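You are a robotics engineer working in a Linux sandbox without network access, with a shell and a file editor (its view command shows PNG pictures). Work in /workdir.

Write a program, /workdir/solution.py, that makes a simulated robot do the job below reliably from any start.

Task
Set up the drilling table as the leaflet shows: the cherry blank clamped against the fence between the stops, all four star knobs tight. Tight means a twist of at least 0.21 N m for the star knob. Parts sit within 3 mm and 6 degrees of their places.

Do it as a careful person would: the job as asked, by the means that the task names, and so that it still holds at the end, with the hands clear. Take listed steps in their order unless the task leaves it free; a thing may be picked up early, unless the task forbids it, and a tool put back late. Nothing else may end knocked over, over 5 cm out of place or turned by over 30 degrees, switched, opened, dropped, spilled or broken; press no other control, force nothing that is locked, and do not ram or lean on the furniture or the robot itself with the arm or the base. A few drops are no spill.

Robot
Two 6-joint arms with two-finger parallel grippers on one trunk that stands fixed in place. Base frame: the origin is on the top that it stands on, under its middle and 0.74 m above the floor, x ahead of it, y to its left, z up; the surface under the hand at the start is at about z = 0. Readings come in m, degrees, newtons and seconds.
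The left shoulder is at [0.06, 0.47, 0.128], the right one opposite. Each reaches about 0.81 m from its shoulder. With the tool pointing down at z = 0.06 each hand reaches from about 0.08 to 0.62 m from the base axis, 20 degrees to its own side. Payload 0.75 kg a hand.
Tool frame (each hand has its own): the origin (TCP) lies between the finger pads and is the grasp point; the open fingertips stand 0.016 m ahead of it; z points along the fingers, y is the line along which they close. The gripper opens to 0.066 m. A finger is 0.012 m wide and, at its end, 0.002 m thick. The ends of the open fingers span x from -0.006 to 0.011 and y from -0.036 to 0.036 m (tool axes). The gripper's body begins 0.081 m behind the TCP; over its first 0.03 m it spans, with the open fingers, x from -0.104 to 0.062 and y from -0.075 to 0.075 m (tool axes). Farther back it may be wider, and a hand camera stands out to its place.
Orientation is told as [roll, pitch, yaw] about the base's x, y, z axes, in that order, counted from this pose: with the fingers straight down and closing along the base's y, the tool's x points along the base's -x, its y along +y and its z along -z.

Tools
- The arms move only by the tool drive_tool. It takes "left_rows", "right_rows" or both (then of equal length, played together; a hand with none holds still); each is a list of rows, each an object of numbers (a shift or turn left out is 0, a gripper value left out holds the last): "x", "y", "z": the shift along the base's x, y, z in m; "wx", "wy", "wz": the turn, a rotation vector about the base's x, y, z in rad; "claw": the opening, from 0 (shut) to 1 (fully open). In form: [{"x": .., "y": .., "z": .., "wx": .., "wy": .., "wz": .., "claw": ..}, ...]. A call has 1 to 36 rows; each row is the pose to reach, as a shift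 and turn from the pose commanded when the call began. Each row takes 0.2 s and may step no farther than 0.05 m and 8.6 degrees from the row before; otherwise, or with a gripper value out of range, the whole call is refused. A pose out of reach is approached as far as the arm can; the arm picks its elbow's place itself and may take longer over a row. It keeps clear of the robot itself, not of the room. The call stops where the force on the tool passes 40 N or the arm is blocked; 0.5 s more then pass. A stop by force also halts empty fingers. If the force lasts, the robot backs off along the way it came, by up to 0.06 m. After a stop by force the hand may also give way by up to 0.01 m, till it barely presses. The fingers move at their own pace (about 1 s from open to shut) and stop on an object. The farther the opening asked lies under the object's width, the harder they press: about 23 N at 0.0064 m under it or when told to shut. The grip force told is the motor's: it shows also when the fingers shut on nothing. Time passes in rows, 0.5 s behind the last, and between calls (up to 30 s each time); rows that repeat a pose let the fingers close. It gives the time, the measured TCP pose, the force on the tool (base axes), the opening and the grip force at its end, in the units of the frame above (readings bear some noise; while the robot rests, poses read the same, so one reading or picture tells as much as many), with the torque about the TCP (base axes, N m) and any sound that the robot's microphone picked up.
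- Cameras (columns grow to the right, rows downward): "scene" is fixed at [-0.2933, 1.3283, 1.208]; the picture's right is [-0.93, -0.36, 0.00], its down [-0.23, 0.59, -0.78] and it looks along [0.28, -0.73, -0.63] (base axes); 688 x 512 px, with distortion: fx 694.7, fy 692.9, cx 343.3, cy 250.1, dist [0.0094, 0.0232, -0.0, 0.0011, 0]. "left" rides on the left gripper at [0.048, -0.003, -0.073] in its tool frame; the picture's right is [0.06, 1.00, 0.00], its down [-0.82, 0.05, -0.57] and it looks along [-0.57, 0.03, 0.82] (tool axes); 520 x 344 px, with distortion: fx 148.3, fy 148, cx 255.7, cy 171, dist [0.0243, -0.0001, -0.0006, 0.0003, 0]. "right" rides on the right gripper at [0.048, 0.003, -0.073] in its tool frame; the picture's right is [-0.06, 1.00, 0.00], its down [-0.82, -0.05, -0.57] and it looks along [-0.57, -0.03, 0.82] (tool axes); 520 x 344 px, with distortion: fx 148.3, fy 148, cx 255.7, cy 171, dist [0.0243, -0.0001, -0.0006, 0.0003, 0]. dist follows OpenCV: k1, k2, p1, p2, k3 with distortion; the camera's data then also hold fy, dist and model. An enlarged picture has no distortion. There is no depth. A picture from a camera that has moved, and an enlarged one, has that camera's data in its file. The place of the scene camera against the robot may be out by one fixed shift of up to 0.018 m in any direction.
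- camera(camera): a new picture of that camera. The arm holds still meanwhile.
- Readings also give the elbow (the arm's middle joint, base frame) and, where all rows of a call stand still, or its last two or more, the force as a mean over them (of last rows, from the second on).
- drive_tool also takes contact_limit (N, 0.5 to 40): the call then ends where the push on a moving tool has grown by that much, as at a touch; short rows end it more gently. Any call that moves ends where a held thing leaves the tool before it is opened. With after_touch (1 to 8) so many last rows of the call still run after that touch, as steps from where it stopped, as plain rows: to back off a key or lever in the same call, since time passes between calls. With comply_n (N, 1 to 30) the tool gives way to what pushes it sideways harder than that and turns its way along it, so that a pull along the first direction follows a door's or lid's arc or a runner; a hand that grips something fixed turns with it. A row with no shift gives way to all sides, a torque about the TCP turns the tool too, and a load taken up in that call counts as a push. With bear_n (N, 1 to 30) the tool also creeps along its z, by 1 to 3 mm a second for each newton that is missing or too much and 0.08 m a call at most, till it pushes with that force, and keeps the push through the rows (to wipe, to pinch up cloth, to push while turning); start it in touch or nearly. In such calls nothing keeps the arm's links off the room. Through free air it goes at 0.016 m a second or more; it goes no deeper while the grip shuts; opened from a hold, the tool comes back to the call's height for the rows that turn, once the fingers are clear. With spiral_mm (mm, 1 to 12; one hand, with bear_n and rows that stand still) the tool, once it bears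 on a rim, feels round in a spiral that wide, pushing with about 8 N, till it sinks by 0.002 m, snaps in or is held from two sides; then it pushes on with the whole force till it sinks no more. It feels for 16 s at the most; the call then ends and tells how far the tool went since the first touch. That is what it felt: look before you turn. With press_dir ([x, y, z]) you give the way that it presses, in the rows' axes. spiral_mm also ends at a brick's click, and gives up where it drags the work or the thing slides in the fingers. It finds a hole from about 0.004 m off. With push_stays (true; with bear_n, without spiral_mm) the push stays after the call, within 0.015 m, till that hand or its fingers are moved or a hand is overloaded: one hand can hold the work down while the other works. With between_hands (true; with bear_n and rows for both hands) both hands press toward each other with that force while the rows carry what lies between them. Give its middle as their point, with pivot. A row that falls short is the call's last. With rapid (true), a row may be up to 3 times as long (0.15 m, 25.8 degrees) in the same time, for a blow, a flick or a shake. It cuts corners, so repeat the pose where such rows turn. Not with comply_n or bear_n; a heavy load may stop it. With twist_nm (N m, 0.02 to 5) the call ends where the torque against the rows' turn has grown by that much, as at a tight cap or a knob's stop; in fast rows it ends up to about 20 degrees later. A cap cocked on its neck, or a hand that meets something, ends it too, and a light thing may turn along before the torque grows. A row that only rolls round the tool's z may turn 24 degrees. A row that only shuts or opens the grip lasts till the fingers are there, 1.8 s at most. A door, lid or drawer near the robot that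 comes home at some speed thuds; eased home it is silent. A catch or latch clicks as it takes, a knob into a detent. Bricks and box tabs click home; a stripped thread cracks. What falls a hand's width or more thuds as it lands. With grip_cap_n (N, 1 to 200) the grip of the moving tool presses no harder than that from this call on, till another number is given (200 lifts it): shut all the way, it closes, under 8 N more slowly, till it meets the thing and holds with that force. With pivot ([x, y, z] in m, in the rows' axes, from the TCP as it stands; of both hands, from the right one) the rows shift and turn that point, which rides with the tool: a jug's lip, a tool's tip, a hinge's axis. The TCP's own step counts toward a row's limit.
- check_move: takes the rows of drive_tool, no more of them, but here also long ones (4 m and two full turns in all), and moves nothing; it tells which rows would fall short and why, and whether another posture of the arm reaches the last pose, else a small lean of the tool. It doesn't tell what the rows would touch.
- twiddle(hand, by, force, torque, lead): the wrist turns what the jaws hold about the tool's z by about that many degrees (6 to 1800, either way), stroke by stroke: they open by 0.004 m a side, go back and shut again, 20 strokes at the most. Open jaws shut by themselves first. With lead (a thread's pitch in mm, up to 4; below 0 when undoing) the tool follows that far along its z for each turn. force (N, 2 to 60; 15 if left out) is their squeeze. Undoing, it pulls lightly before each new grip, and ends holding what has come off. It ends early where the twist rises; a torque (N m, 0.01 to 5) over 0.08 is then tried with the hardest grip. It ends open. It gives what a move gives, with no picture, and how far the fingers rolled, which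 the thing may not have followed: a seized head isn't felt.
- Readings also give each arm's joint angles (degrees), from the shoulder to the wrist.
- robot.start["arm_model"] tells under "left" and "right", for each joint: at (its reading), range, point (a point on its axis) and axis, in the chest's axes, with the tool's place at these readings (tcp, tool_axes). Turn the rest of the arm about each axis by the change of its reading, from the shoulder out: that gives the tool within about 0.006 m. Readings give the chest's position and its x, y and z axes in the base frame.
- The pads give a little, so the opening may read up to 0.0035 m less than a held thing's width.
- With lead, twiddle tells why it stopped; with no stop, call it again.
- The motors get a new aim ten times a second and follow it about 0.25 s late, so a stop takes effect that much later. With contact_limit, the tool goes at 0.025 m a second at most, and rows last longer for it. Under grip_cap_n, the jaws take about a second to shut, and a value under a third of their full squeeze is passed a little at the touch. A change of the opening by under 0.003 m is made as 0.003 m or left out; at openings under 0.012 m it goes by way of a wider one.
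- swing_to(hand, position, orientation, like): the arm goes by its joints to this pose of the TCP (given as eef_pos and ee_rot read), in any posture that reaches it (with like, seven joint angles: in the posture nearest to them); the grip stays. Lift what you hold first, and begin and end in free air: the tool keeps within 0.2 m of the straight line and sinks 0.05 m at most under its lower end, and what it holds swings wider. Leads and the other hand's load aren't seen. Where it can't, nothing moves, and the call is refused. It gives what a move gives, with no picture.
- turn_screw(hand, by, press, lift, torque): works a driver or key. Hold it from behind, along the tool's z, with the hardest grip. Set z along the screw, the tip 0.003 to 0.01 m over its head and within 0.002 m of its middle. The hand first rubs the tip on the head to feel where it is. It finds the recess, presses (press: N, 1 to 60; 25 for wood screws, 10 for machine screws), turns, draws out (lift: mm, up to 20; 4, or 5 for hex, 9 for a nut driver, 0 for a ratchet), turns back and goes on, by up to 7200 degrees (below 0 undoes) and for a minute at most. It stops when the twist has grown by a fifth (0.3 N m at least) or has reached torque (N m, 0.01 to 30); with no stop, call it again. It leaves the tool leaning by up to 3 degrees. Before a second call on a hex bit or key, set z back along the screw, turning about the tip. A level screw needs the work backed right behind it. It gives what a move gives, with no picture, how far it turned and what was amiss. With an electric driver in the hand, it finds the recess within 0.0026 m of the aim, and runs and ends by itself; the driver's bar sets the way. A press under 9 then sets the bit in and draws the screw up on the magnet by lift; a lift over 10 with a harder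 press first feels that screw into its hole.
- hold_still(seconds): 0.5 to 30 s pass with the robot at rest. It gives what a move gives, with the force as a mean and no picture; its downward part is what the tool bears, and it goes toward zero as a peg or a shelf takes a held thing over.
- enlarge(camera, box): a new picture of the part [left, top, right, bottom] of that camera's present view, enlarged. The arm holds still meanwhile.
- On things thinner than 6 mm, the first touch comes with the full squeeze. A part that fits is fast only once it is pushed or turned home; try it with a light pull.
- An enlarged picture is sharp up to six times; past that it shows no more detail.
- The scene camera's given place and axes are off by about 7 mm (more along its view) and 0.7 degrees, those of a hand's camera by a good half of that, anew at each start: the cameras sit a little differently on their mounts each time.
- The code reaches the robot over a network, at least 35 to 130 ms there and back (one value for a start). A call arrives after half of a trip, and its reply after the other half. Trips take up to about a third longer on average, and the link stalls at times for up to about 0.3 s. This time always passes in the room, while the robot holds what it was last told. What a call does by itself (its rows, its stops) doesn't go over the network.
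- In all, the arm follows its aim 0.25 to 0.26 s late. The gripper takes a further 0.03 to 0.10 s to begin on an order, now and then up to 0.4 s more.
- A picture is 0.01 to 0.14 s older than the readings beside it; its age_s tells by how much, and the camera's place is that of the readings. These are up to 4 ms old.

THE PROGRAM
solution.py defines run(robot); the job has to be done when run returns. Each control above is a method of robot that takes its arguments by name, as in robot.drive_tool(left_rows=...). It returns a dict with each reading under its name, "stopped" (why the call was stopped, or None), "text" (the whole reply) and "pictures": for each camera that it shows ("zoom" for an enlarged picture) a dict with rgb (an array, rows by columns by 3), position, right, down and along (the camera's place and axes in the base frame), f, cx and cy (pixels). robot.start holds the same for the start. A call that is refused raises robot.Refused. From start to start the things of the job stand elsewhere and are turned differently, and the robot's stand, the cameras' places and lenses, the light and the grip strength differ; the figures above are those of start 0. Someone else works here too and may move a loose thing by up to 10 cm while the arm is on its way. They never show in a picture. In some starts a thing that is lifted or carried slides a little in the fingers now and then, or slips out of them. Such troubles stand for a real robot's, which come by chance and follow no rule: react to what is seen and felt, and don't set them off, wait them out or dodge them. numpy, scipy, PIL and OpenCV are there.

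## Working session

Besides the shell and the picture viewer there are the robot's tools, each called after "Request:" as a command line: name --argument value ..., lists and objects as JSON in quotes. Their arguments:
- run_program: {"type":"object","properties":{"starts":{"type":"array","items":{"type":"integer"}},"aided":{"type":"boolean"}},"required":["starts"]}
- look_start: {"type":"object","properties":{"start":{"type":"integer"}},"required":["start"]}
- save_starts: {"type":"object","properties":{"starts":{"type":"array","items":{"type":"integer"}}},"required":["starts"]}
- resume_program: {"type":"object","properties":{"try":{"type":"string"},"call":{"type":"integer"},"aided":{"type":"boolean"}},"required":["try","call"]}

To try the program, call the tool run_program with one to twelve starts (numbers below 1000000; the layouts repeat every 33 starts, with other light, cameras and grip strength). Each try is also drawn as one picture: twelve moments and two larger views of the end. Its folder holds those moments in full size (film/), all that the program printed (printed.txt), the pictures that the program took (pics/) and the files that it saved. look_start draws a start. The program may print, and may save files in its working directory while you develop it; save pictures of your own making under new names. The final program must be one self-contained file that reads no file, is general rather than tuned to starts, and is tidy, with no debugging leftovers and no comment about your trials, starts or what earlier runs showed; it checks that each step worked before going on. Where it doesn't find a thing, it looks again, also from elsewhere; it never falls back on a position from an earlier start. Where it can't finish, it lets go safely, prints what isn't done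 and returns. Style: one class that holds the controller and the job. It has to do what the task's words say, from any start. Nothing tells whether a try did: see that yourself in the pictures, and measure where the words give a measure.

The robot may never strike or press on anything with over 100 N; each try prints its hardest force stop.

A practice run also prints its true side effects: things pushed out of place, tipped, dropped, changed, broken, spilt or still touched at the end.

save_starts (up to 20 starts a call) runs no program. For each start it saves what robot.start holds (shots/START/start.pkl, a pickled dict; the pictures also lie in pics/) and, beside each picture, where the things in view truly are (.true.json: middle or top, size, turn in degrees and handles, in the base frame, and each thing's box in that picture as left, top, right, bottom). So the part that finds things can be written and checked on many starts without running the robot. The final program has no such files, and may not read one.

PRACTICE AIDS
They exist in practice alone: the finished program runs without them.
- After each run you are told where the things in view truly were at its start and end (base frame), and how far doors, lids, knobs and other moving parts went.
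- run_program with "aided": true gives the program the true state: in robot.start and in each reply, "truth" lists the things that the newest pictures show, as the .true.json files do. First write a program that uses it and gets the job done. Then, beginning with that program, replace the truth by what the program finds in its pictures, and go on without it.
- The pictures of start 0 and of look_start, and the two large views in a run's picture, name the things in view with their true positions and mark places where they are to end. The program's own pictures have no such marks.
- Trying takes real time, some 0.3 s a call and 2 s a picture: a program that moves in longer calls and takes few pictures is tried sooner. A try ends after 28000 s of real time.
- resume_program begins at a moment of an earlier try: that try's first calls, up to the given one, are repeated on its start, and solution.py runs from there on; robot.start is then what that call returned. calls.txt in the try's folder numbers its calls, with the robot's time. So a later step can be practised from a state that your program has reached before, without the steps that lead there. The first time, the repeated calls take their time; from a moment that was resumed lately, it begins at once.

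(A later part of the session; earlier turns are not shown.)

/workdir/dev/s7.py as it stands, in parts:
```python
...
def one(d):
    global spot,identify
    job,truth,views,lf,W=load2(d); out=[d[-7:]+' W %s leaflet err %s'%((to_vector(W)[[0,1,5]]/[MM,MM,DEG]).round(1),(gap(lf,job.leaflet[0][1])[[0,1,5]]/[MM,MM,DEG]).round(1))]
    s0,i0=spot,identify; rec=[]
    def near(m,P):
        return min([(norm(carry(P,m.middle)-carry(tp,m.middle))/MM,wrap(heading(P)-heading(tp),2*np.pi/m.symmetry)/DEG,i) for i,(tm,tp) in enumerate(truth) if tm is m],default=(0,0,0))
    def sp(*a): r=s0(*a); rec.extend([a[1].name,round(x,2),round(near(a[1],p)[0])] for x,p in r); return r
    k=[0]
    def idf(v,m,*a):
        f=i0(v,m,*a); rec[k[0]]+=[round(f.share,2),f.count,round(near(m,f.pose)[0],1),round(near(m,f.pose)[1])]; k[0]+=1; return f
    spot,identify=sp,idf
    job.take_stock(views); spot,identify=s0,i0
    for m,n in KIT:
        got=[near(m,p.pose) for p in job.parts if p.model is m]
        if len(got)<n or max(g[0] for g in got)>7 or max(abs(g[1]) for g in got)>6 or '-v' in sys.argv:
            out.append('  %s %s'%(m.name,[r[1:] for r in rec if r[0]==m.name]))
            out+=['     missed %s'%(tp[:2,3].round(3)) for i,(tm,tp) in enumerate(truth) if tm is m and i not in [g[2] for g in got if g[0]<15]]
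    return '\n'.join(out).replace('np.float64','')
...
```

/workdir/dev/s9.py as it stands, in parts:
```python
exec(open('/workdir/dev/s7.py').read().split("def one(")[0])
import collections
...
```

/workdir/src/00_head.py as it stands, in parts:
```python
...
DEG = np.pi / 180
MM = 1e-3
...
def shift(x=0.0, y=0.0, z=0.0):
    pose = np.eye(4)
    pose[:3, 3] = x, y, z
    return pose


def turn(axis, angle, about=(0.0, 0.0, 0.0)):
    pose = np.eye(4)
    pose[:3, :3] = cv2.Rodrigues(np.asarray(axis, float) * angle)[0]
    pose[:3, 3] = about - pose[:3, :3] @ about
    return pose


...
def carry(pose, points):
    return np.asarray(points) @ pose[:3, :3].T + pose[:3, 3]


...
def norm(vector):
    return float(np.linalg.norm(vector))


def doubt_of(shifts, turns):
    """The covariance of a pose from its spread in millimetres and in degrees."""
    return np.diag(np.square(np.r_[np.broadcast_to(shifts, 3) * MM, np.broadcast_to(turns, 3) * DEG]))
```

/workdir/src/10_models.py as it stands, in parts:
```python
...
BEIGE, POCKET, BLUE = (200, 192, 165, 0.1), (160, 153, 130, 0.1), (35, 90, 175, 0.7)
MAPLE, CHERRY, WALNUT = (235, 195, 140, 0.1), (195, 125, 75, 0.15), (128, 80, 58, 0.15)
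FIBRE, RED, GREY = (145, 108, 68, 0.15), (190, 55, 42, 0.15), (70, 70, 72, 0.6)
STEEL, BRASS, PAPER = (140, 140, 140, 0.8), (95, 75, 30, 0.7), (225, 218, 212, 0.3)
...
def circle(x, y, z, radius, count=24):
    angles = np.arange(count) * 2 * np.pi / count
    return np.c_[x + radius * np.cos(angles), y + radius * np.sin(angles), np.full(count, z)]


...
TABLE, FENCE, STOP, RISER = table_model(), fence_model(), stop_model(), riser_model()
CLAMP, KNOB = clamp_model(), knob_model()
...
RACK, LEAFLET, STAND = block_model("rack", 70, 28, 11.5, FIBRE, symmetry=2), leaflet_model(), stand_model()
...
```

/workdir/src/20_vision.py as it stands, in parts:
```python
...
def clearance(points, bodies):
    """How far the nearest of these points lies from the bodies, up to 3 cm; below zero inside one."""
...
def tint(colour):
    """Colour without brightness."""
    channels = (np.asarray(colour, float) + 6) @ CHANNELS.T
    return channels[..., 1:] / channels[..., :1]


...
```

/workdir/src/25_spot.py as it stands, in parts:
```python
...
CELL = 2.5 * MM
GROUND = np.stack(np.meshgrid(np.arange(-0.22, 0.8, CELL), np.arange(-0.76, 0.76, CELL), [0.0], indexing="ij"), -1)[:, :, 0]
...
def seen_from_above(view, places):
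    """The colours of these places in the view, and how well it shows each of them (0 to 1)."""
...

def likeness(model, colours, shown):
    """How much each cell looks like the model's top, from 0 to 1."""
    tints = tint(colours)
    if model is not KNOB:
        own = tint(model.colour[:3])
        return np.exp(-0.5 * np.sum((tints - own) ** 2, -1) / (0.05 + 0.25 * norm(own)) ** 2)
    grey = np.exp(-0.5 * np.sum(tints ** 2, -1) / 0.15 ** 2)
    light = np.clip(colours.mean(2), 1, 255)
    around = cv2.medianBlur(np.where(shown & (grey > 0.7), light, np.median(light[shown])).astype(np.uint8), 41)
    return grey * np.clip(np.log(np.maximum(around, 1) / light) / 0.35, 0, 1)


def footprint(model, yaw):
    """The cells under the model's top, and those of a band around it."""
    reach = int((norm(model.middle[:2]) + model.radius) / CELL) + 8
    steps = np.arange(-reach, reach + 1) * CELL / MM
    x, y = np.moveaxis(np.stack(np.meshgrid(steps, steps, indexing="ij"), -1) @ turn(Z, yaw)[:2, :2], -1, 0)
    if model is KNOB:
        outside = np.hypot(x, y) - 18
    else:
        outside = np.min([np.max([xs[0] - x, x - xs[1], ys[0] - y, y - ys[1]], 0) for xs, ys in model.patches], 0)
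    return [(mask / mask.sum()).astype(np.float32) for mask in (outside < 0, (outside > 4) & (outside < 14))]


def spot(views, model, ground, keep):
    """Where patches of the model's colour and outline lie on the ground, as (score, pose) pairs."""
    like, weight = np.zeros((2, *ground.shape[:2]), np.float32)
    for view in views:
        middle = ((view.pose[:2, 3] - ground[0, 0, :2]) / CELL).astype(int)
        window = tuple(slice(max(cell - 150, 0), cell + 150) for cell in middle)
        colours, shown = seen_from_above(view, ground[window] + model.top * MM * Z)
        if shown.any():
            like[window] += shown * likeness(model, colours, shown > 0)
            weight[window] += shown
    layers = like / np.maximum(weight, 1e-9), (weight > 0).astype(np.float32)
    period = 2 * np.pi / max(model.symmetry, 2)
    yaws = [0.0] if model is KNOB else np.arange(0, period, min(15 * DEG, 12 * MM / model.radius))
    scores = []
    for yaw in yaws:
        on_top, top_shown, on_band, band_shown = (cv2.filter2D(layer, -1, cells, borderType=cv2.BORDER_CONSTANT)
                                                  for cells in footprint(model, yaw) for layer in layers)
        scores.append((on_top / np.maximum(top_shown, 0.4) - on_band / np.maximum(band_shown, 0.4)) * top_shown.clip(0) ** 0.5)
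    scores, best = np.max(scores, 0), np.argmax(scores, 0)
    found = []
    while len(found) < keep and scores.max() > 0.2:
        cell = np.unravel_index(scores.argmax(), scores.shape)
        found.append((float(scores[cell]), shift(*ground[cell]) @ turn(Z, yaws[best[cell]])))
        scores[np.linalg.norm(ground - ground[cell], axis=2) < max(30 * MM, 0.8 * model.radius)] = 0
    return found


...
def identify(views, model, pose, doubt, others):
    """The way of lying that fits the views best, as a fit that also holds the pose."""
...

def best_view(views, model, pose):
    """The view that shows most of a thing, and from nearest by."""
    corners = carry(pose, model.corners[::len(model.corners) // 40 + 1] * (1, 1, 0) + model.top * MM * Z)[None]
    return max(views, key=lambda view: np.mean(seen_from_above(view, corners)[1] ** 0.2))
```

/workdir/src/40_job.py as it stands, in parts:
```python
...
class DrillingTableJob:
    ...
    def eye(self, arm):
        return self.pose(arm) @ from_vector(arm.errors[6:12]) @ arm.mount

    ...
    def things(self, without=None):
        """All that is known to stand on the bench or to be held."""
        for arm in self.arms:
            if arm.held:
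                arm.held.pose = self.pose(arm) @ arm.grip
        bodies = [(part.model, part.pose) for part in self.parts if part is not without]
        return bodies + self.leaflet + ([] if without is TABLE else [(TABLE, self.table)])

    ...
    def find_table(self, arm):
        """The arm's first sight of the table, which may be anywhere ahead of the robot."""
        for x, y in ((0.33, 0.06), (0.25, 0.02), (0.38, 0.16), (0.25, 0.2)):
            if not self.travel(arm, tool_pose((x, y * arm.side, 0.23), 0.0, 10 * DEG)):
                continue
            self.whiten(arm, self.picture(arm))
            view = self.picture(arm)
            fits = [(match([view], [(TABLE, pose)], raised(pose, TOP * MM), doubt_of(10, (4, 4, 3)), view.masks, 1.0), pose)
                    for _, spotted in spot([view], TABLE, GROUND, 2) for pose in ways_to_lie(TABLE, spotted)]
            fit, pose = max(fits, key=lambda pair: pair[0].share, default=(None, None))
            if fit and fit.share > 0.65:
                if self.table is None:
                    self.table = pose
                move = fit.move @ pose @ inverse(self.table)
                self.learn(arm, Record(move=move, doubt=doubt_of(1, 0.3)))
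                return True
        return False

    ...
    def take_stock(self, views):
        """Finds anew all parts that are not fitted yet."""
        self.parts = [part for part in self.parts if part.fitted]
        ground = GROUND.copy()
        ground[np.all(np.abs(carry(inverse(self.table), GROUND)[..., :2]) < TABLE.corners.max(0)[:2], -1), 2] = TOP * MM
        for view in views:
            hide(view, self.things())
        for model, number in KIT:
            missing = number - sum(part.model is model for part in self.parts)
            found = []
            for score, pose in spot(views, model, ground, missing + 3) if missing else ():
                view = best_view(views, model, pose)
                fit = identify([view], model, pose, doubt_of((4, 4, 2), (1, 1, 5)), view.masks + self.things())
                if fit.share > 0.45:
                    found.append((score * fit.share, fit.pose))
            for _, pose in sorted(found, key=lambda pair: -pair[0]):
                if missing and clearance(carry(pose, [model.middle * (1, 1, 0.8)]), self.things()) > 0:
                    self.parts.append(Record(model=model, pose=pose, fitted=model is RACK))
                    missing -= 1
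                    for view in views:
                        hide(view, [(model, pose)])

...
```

```bash
cd /workdir && python3 - <<'E'
p='src/10_models.py'; s=open(p).read()
s=s.replace("(195, 125, 75, 0.15), (128, 80, 58, 0.15)","(190, 126, 86, 0.15), (122, 85, 68, 0.15)").replace("(145, 108, 68, 0.15)","(145, 106, 72, 0.15)")
open(p,'w').write(s)
p='src/25_spot.py'; s=open(p).read()
a=s.index('def likeness'); b=s.index('def spot(')
s=s[:a]+'''def likeness(model, colours, shown):
    """How much each cell looks like the model's top, from 0 to 1. A knob is grey, so it is known by its dark hole."""
    if model is KNOB:
        light = np.clip(colours.mean(2), 1, 255)
        around = cv2.medianBlur(np.where(shown, light, np.median(light[shown])).astype(np.uint8), 41)
        return np.clip(np.log(np.maximum(around, 1) / light), 0, 1)
    tints = (tint(colours) @ (1, 1j)) / (tint(model.colour[:3]) @ (1, 1j))
    leeway = np.interp(colours.max(2), (200, 245), (7 * DEG, 30 * DEG))
    return np.exp(-0.5 * (np.angle(tints) / leeway) ** 2) * np.clip(np.abs(tints) * 3 - 0.7, 0, 1)


def footprint(model, yaw):
    """The cells under the model's top, and those of a band around it."""
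    reach = int((norm(model.middle[:2]) + model.radius) / CELL) + 8
    steps = np.arange(-reach, reach + 1) * CELL / MM
    x, y = np.moveaxis(np.stack(np.meshgrid(steps, steps, indexing="ij"), -1) @ turn(Z, yaw)[:2, :2], -1, 0)
    if model is KNOB:
        masks = np.hypot(x, y) < 4, np.abs(np.hypot(x, y) - 28) < 5
    else:
        outside = np.min([np.max([xs[0] - x, x - xs[1], ys[0] - y, y - ys[1]], 0) for xs, ys in model.patches], 0)
        masks = outside < 0, np.abs(outside - 9) < 5
    return [(mask / mask.sum()).astype(np.float32) for mask in masks]


'''+s[b:]
s=s.replace('''def spot(views, model, ground, keep):
    """Where patches of the model's colour and outline lie on the ground, as (score, pose) pairs."""''','''def spot(views, model, ground, others, keep):
    """Where patches of the model's colour and outline lie on free ground, as (score, pose) pairs."""''')
s=s.replace('''        found.append((float(scores[cell]), shift(*ground[cell]) @ turn(Z, yaws[best[cell]])))
        scores[np.linalg.norm(ground - ground[cell], axis=2) < max(30 * MM, 0.8 * model.radius)] = 0
''','''        pose = shift(*ground[cell]) @ turn(Z, yaws[best[cell]])
        free = stands_free(model, pose, others)
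        if free:
            found.append((float(scores[cell]), pose))
        scores[np.linalg.norm(ground - ground[cell], axis=2) < (max(25 * MM, 0.8 * model.radius) if free else 10 * MM)] = 0
''')
s=s.replace('''def spot(''','''def stands_free(model, pose, others):
    core = model.middle + np.array([(0, 0, 0), X, -X, Y, -Y]) * 8 * MM
    return clearance(carry(pose, core), others) > 0


def spot(''')
s=s.replace('''def best_view(views, model, pose):
    """The view that shows most of a thing, and from nearest by."""''','''def best_views(views, model, pose):
    """The views in the order of how much they show of a thing, and from how near."""''')
s=s.replace("return max(views, key=lambda view: np.mean(seen_from_above(view, corners)[1] ** 0.2))","return sorted(views, key=lambda view: -np.mean(seen_from_above(view, corners)[1] ** 0.1))")
open(p,'w').write(s)
p='src/40_job.py'; s=open(p).read()
s=s.replace("spot([view], TABLE, GROUND, 2)","spot([view], TABLE, GROUND, [], 2)")
a=s.index('            for score, pose in spot(views'); b=s.index('                    self.parts.append(Record(model=model')
s=s[:a]+'''            for score, pose in spot(views, model, ground, self.things() + [(STAND, np.eye(4))], missing + 3) if missing else ():
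                fits = [identify([view], model, pose, doubt_of((4, 4, 2), (1, 1, 5)), view.masks + self.things())
                        for view in best_views(views, model, pose)[:2]]
                fit = max(fits, key=lambda each: each.share * (each.count > 12))
                if fit.share > 0.5:
                    found.append((fit.share + score / 2, fit.pose))
            for _, pose in sorted(found, key=lambda pair: -pair[0]):
                if missing and stands_free(model, pose, self.things()):
'''+s[b:]
open(p,'w').write(s)
p='dev/s7.py'; s=open(p).read()
s=s.replace("rec[k[0]]+=[round(f.share,2),f.count,round(near(m,f.pose)[0],1),round(near(m,f.pose)[1])]","rec[k[0]//2]+=[(round(f.share,2),round(near(m,f.pose)[0]),round(near(m,f.pose)[1]))]")
s=s.replace("or '-v' in sys.argv","or m.name.split()[-1] in sys.argv")
open(p,'w').write(s)
E
export OMP_NUM_THREADS=1 OPENBLAS_NUM_THREADS=1; python3 dev/s7.py 013 knob riser
```

```text
start17 W [7.3 2.4 1. ] leaflet err [ 5.5 -0.  -1. ]
  walnut riser [[0.92, 2, (0.83, 1, 1), (0.78, 1, 0)], [0.68, 7, (0.79, 6, -1), (0.8, 6, 0)], [0.28, 24, (0.56, 12, 90), (0.81, 2, 0)], [0.22, 26, (0.79, 1, 0), (0.75, 3, 1)], [0.21, 26, (0.65, 15, 0), (0.8, 7, -1)]]
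  star knob [[0.94, 567, (0.33, 576, 0), (0.49, 583, -10)], [0.87, 611, (0.46, 594, 11), (0.35, 596, 17)], [0.87, 2, (0.67, 1, -1), (0.81, 2, -1)], [0.85, 760, (0.33, 753, -13), (0.0, 760, 6)], [0.85, 572, (0.24, 564, 10), (0.0, 572, -6)], [0.83, 384, (0.04, 381, 7), (0.01, 381, -5)], [0.83, 202, (0.26, 215, -10), (0.46, 203, -5)]]
     missed [ 0.203 -0.294]
     missed [ 0.265 -0.22 ]
     missed [ 0.242 -0.349]
start22 W [-3.2 -0.5 -0.6] leaflet err [ 4.2  2.  -1.2]
  walnut riser [[0.88, 3, (0.86, 1, 1), (0.87, 1, 0)], [0.87, 2, (0.8, 1, 0), (0.83, 0, 0)], [0.29, 26, (0.83, 1, 1), (0.85, 4, 0)], [0.26, 23, (0.82, 2, -1), (0.82, 2, -1)], [0.24, 210, (0.51, 209, -61), (0.43, 215, -63)]]
  star knob [[0.93, 696, (0.45, 708, 25), (0.3, 707, 27)], [0.9, 1, (0.57, 3, -4), (0.81, 1, -1)], [0.9, 201, (0.33, 215, 2), (0.33, 204, -18)], [0.9, 0, (0.6, 2, -1), (0.78, 2, 1)], [0.89, 215, (0.28, 229, -21), (0.0, 215, 21)], [0.88, 707, (0.38, 710, 11), (0.4, 713, 17)], [0.88, 1, (0.69, 2, 3), (0.79, 1, -1)]]
     missed [ 0.301 -0.359]
_start3 W [-3.5  2.2 -1. ] leaflet err [ 20.1 -36.9   3.4]
  walnut riser [[0.89, 4, (0.79, 1, 1), (0.79, 0, 0)], [0.81, 5, (0.66, 5, 1), (0.63, 6, 0)], [0.28, 25, (0.4, 41, 8), (0.48, 9, 90)], [0.26, 26, (0.79, 1, 2), (0.76, 3, 1)], [0.22, 21, (0.74, 1, 2), (0.8, 2, 2)]]
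  star knob [[0.9, 0, (0.61, 2, 2), (0.77, 1, -1)], [0.89, 0, (0.67, 2, 1), (0.7, 2, 0)], [0.86, 189, (0.3, 202, 5), (0.38, 192, -10)], [0.84, 212, (0.21, 218, -22), (0.2, 209, 26)], [0.84, 194, (0.27, 205, -14), (0.0, 194, 27)], [0.83, 265, (0.51, 272, 25), (0.3, 262, 10)], [0.83, 633, (0.41, 622, -8), (0.0, 633, 6)]]
     missed [ 0.111 -0.253]
     missed [ 0.234 -0.369]
start31 W [-3.5 -0.9 -0.9] leaflet err [ 5.1  0.6 -1.1]
  walnut riser [[0.93, 2, (0.86, 1, 0), (0.83, 1, 0)], [0.87, 0, (0.87, 1, 0), (0.83, 1, 1)], [0.26, 242, (0.54, 243, 4), (0.54, 240, 4)], [0.22, 26, (0.82, 1, 1), (0.67, 3, -87)], [0.22, 25, (0.8, 2, 1), (0.86, 2, 1)]]
  star knob [[0.93, 2, (0.69, 3, -3), (0.77, 2, -1)], [0.91, 0, (0.76, 2, -2), (0.83, 1, -1)], [0.9, 307, (0.29, 312, -19), (0.26, 312, 2)], [0.9, 223, (0.26, 230, 17), (0.47, 228, 28)], [0.89, 216, (0.28, 229, 30), (0.0, 216, 1)], [0.88, 285, (0.27, 298, -21), (0.23, 281, 3)], [0.88, 367, (0.44, 361, -19), (0.46, 374, -12)]]
     missed [ 0.083 -0.223]
     missed [ 0.195 -0.276]
_start5 W [ 4.9  3.7 -0.8] leaflet err [ 5.9 -8.6  0. ]
  walnut riser [[0.9, 2, (0.81, 1, -1), (0.84, 1, 0)], [0.77, 5, (0.74, 6, -2), (0.76, 5, 0)], [0.25, 24, (0.77, 1, 0), (0.82, 2, 1)], [0.24, 109, (0.49, 111, 61), (0.42, 111, -31)], [0.22, 134, (0.47, 128, 61), (0.44, 128, 60)]]
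  star knob [[0.82, 184, (0.29, 192, 21), (0.22, 176, 1)], [0.82, 176, (0.29, 187, -18), (0.27, 164, 3)], [0.79, 2, (0.46, 2, -1), (0.78, 2, 3)], [0.79, 404, (0.04, 392, 24), (0.0, 404, 7)], [0.78, 218, (0.33, 228, -16), (0.0, 218, 5)], [0.77, 1, (0.68, 1, 0), (0.6, 3, -6)], [0.77, 700, (0.39, 694, -9), (0.42, 699, -21)]]
     missed [ 0.174 -0.309]
     missed [ 0.373 -0.233]
_start7 W [-6.8 -0.6 -0.3] leaflet err [ 5.5 -0.2 -0.8]
  walnut riser [[0.92, 2, (0.8, 3, -1), (0.79, 1, -2)], [0.86, 7, (0.79, 5, -1), (0.89, 0, 0)], [0.25, 237, (0.45, 244, 71), (0.43, 253, 70)], [0.25, 258, (0.5, 266, -10), (0.51, 258, -11)], [0.24, 26, (0.75, 6, 1), (0.89, 3, 0)]]
  star knob [[0.91, 903, (0.26, 909, 15), (0.21, 914, 12)], [0.85, 736, (0.46, 745, 22), (0.33, 737, -1)], [0.84, 8, (0.8, 8, 0), (0.83, 6, 1)], [0.82, 245, (0.27, 254, -5), (0.0, 245, -19)], [0.82, 718, (0.51, 733, 6), (0.44, 732, 14)], [0.82, 5, (0.72, 5, 1), (0.72, 2, 1)], [0.82, 279, (0.22, 290, 26), (0.5, 273, 26)]]
     missed [ 0.169 -0.411]
     missed [ 0.279 -0.379]
```

```bash
cd /workdir && python3 - <<'E'
p='src/25_spot.py'; s=open(p).read()
s=s.replace('''        light = np.clip(colours.mean(2), 1, 255)
        around = cv2.medianBlur(np.where(shown, light, np.median(light[shown])).astype(np.uint8), 41)
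        return np.clip(np.log(np.maximum(around, 1) / light), 0, 1)
''','''        light = np.log(np.maximum(colours.mean(2), 0) + 5)
        ring = cv2.circle(np.zeros((9, 9), np.uint8), (4, 4), 4, 1)
        return np.clip((cv2.erode(light, ring) - light) / 0.6, 0, 1)
''').replace("def likeness(model, colours, shown)","def likeness(model, colours)").replace("likeness(model, colours, shown > 0)","likeness(model, colours)")
s=s.replace("scores.max() > 0.2:","scores.max() > (0.12 if model is KNOB else 0.3):")
open(p,'w').write(s)
E
export OMP_NUM_THREADS=1 OPENBLAS_NUM_THREADS=1; python3 dev/s7.py 013 knob fence blank insert rack block arm
```

```text
start17 W [7.3 2.4 1. ] leaflet err [ 5.5 -0.  -1. ]
  maple fence [[0.81, 1, (0.75, 1, -1), (0.91, 3, 0)], [0.49, 136, (0.67, 139, -1), (0.32, 139, 0)], [0.46, 134, (0.51, 139, -1), (0.56, 132, -1)], [0.33, 275, (0.3, 271, -76), (0.32, 275, -77)]]
  cherry blank [[0.98, 1, (0.91, 1, 0), (0.72, 2, 0)], [0.53, 509, (0.56, 508, -15), (0.46, 505, -15)], [0.49, 99, (0.47, 98, 0), (0.39, 99, 0)], [0.47, 99, (0.29, 99, 0), (0.38, 100, 0)]]
  rack [[0.85, 0, (0.89, 0, 0), (0.83, 0, 0)], [0.43, 0, (0.37, 0, 0), (0.24, 0, 0)], [0.42, 0, (0.47, 0, 0), (0.43, 0, 0)]]
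  stop block [[0.9, 6, (0.82, 2, 0), (0.84, 1, 1)], [0.89, 1, (0.96, 1, 0), (0.87, 1, 1)], [0.37, 35, (0.42, 14, 1), (0.38, 22, 0)], [0.34, 42, (0.4, 43, -1), (0.61, 30, -1)], [0.34, 46, (0.28, 43, -4), (0.34, 44, -1)]]
  hold-down arm [[0.9, 2, (0.75, 3, 0), (0.92, 2, 0)], [0.79, 4, (0.76, 3, 1), (0.68, 2, 1)], [0.72, 438, (0.53, 438, 11), (0.6, 436, -168)], [0.65, 3, (0.8, 3, 0), (0.72, 2, 0)], [0.57, 3, (0.72, 2, 0), (0.81, 3, 0)]]
  backer insert [[0.96, 3, (0.95, 2, 0), (0.88, 4, 0)]]
  star knob [[0.75, 0, (0.61, 1, -2), (0.64, 1, 1)], [0.61, 2, (0.67, 1, -1), (0.81, 2, -1)], [0.58, 1, (0.56, 1, -1), (0.81, 2, 0)], [0.51, 1, (0.71, 3, 0), (0.74, 2, 2)], [0.49, 303, (0.33, 294, 8), (0.43, 294, 9)], [0.29, 230, (0.37, 236, 13), (0.43, 228, 7)], [0.24, 640, (0.3, 645, -26), (0.23, 646, 28)]]
start22 W [-3.2 -0.5 -0.6] leaflet err [ 4.2  2.  -1.2]
  maple fence [[0.73, 2, (0.81, 0, 0), (0.85, 1, 0)], [0.46, 134, (0.56, 139, 0), (0.38, 127, 0)], [0.39, 136, (0.52, 139, 0), (0.46, 137, 0)], [0.33, 362, (0.34, 350, -9), (0.31, 350, -8)]]
  cherry blank [[0.95, 2, (0.93, 1, -1), (0.73, 1, 0)], [0.5, 120, (0.22, 118, -6), (0.42, 124, 0)], [0.48, 98, (0.46, 99, 0), (0.4, 99, -1)], [0.46, 536, (0.46, 539, 9), (0.39, 534, 7)]]
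  rack [[0.96, 0, (0.93, 0, 0), (0.88, 0, 0)], [0.43, 0, (0.44, 0, 0), (0.47, 0, 0)], [0.42, 0, (0.38, 0, 0), (0.38, 0, 0)], [0.41, 0, (0.31, 0, 0), (0.47, 0, 0)]]
  stop block [[0.91, 2, (0.95, 1, 0), (0.88, 1, -1)], [0.87, 7, (0.88, 1, 1), (0.96, 2, 0)], [0.55, 36, (0.49, 14, 0), (0.52, 22, 1)], [0.38, 41, (0.36, 42, -2), (0.36, 42, -4)], [0.34, 50, (0.38, 43, 5), (0.39, 42, -1)]]
  hold-down arm [[0.88, 1, (0.93, 1, 0), (0.65, 3, 0)], [0.85, 2, (0.95, 2, 0), (0.79, 1, 0)], [0.73, 357, (0.56, 348, -78), (0.59, 354, -76)], [0.62, 308, (0.55, 305, -78), (0.58, 308, 102)], [0.59, 359, (0.54, 360, 102), (0.57, 354, 100)]]
  backer insert [[0.92, 1, (0.89, 2, 0), (0.94, 2, 0)]]
  star knob [[0.86, 0, (0.6, 2, -1), (0.78, 2, 1)], [0.76, 1, (0.57, 3, -4), (0.81, 1, -1)], [0.65, 1, (0.78, 1, -2), (0.83, 2, 1)], [0.64, 1, (0.69, 2, 3), (0.79, 1, -1)], [0.58, 316, (0.36, 306, -16), (0.43, 308, 7)], [0.27, 202, (0.3, 192, -28), (0.28, 197, -25)], [0.26, 265, (0.34, 250, 15), (0.0, 265, 21)]]
_start3 W [-3.5  2.2 -1. ] leaflet err [ 20.1 -36.9   3.4]
  maple fence [[0.81, 3, (0.86, 2, 0), (0.82, 0, 0)], [0.48, 136, (0.43, 122, -1), (0.62, 139, -1)], [0.45, 134, (0.49, 127, 0), (0.53, 133, -1)]]
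  cherry blank [[0.89, 2, (0.65, 1, 0), (0.74, 2, 0)], [0.49, 531, (0.39, 528, -8), (0.48, 530, -8)], [0.45, 101, (0.36, 102, 0), (0.28, 95, 0)], [0.45, 99, (0.18, 95, 0), (0.25, 99, 1)]]
  rack [[0.9, 0, (0.84, 0, 0), (0.81, 0, 0)], [0.45, 0, (0.49, 0, 0), (0.36, 0, 0)], [0.42, 0, (0.39, 0, 0), (0.59, 0, 0)], [0.42, 0, (0.43, 0, 0), (0.53, 0, 0)]]
  stop block [[0.88, 2, (0.95, 1, 0), (0.82, 3, 1)], [0.78, 2, (0.89, 2, 0), (0.83, 2, -1)], [0.38, 42, (0.27, 40, -3), (0.25, 42, -2)], [0.37, 40, (0.44, 39, 0), (0.25, 41, -3)], [0.31, 39, (0.13, 41, -54), (0.18, 43, -61)]]
  hold-down arm [[0.93, 2, (0.93, 2, 0), (0.82, 2, -1)], [0.9, 1, (0.84, 2, 0), (0.84, 2, 0)], [0.73, 395, (0.54, 398, -99), (0.59, 390, 82)], [0.65, 351, (0.56, 348, -100), (0.62, 359, 82)], [0.59, 395, (0.54, 398, -99), (0.55, 393, -100)]]
  backer insert [[0.96, 3, (0.92, 2, 0), (0.81, 2, -1)]]
  star knob [[0.8, 0, (0.67, 2, 1), (0.7, 2, 0)], [0.79, 0, (0.61, 2, 2), (0.77, 1, -1)], [0.57, 2, (0.7, 1, 1), (0.76, 1, -2)], [0.55, 1, (0.62, 1, -1), (0.73, 1, 0)], [0.52, 337, (0.33, 338, 14), (0.43, 328, -3)], [0.24, 648, (0.28, 667, -17), (0.18, 643, 10)], [0.22, 288, (0.35, 278, 30), (0.47, 291, 15)]]
start31 W [-3.5 -0.9 -0.9] leaflet err [ 5.1  0.6 -1.1]
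  maple fence [[0.89, 2, (0.9, 2, 0), (0.95, 2, 0)], [0.48, 134, (0.49, 138, 0), (0.45, 138, 0)], [0.48, 136, (0.74, 139, 0), (0.58, 121, 1)]]
  cherry blank [[0.91, 1, (0.83, 2, 0), (0.75, 2, 0)], [0.47, 99, (0.41, 100, 0), (0.48, 98, 0)], [0.45, 99, (0.36, 99, 0), (0.47, 96, 0)], [0.45, 535, (0.4, 537, -15), (0.31, 535, -15)]]
  rack [[0.97, 0, (0.89, 0, 0), (0.93, 0, 0)], [0.43, 0, (0.4, 0, 0), (0.28, 0, 0)], [0.42, 0, (0.46, 0, 0), (0.4, 0, 0)], [0.41, 0, (0.36, 0, 0), (0.31, 0, 0)]]
  stop block [[0.88, 1, (0.94, 2, 0), (0.82, 2, 1)], [0.87, 5, (0.85, 1, -1), (0.85, 1, 0)], [0.4, 45, (0.28, 44, 13), (0.33, 44, 18)], [0.35, 36, (0.35, 21, 0), (0.44, 22, 1)], [0.34, 42, (0.41, 43, 0), (0.27, 31, 1)]]
  hold-down arm [[0.93, 0, (0.74, 3, 0), (0.81, 2, 1)], [0.9, 1, (0.88, 2, 0), (0.73, 2, -1)], [0.65, 393, (0.54, 395, -123), (0.59, 390, -125)], [0.64, 390, (0.55, 394, -123), (0.6, 389, -125)], [0.56, 259, (0.61, 258, -125), (0.64, 259, -125)]]
  backer insert [[0.97, 2, (0.83, 2, 0), (0.87, 2, 0)]]
  star knob [[0.88, 0, (0.76, 2, -2), (0.83, 1, -1)], [0.76, 2, (0.69, 3, -3), (0.77, 2, -1)], [0.74, 2, (0.68, 2, -1), (0.78, 1, -1)], [0.64, 1, (0.62, 3, -3), (0.88, 2, 0)], [0.33, 346, (0.29, 337, -26), (0.32, 327, -25)], [0.33, 189, (0.26, 180, 11), (0.09, 191, 0)], [0.31, 591, (0.26, 608, -26), (0.18, 599, 14)]]
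_start5 W [ 4.9  3.7 -0.8] leaflet err [ 5.9 -8.6  0. ]
  maple fence [[0.85, 2, (0.81, 2, 0), (0.9, 2, 0)], [0.51, 133, (0.69, 138, 0), (0.34, 138, 0)], [0.46, 137, (0.5, 139, 0), (0.55, 137, 0)], [0.37, 256, (0.44, 253, 81), (0.4, 258, 82)]]
  cherry blank [[0.91, 1, (0.9, 0, 0), (0.87, 3, 0)], [0.56, 484, (0.45, 484, -3), (0.36, 480, -3)], [0.47, 100, (0.43, 99, 0), (0.61, 96, 0)], [0.46, 100, (0.57, 100, 0), (0.18, 94, -1)]]
  rack [[0.92, 0, (0.9, 0, 0), (0.79, 0, 0)], [0.52, 0, (0.48, 0, 0), (0.41, 0, 0)], [0.44, 0, (0.53, 0, 0), (0.71, 0, 0)], [0.44, 0, (0.31, 0, 0), (0.31, 0, 0)]]
  stop block [[0.91, 4, (0.85, 2, 0), (0.84, 3, 1)], [0.9, 2, (0.91, 3, 0), (0.85, 2, 0)], [0.52, 36, (0.69, 5, -1), (0.38, 41, 8)], [0.34, 40, (0.33, 43, 0), (0.38, 41, 0)], [0.33, 46, (0.27, 42, -2), (0.42, 31, 1)]]
  hold-down arm [[0.87, 2, (0.81, 2, 0), (0.81, 2, -1)], [0.87, 2, (0.71, 2, 0), (0.68, 2, -1)], [0.82, 3, (0.81, 2, 0), (0.81, 2, -1)], [0.7, 311, (0.52, 308, 6), (0.57, 314, -172)], [0.62, 325, (0.59, 324, -174), (0.57, 323, -174)]]
  backer insert [[0.96, 7, (0.87, 2, 0), (0.82, 3, 0)], [0.33, 664, (0.35, 655, -30), (0.42, 652, -27)]]
  star knob [[0.71, 1, (0.68, 1, 0), (0.6, 3, -6)], [0.58, 1, (0.46, 2, 5), (0.78, 1, 3)], [0.56, 2, (0.57, 2, 1), (0.74, 1, 0)], [0.52, 278, (0.36, 274, 15), (0.4, 265, -8)], [0.5, 1, (0.48, 2, -3), (0.68, 1, 2)], [0.22, 338, (0.32, 331, -28), (0.32, 342, -15)], [0.2, 246, (0.29, 249, 1), (0.0, 246, 7)]]
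_start7 W [-6.8 -0.6 -0.3] leaflet err [ 5.5 -0.2 -0.8]
  maple fence [[0.87, 2, (0.85, 2, 0), (0.95, 4, 0)], [0.53, 137, (0.54, 129, 0), (0.59, 139, 0)], [0.51, 134, (0.47, 138, 0), (0.64, 138, 0)]]
  cherry blank [[0.92, 1, (0.72, 1, 0), (0.71, 2, 0)], [0.47, 99, (0.49, 97, 0), (0.56, 99, 0)], [0.45, 515, (0.44, 519, -13), (0.77, 513, -13)], [0.45, 104, (0.55, 104, 0), (0.34, 96, 0)]]
  rack [[0.94, 0, (0.92, 0, 0), (0.89, 0, 0)], [0.43, 0, (0.35, 0, 0), (0.36, 0, 0)], [0.42, 0, (0.35, 0, 0), (0.39, 0, 0)], [0.4, 0, (0.42, 0, 0), (0.37, 0, 0)]]
  stop block [[0.89, 3, (0.9, 1, 0), (0.91, 2, 0)], [0.87, 1, (0.88, 3, 1), (0.9, 2, 0)], [0.36, 41, (0.35, 40, 1), (0.37, 41, 0)], [0.31, 39, (0.41, 39, 1), (0.33, 26, 0)], [0.3, 43, (0.34, 24, 0), (0.27, 35, 0)]]
  hold-down arm [[0.73, 2, (0.86, 4, 0), (0.81, 2, -1)], [0.71, 3, (0.85, 2, 0), (0.82, 5, 0)], [0.56, 315, (0.61, 316, -5), (0.52, 311, 176)], [0.53, 319, (0.56, 319, 176), (0.59, 319, 176)], [0.52, 177, (0.66, 180, -4), (0.62, 168, 176)]]
  backer insert [[0.97, 1, (0.91, 1, 0), (0.94, 2, 0)], [0.45, 652, (0.84, 645, 15), (0.78, 648, 15)]]
  star knob [[0.61, 2, (0.66, 2, 3), (0.76, 5, -1)], [0.61, 2, (0.78, 2, 2), (0.74, 4, 0)], [0.59, 8, (0.8, 8, 0), (0.83, 6, 1)], [0.57, 5, (0.72, 5, 1), (0.72, 2, 1)], [0.44, 367, (0.38, 384, 29), (0.35, 364, -4)], [0.31, 378, (0.31, 381, -27), (0.34, 384, -16)], [0.27, 433, (0.44, 433, -21), (0.33, 430, 17)]]
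```

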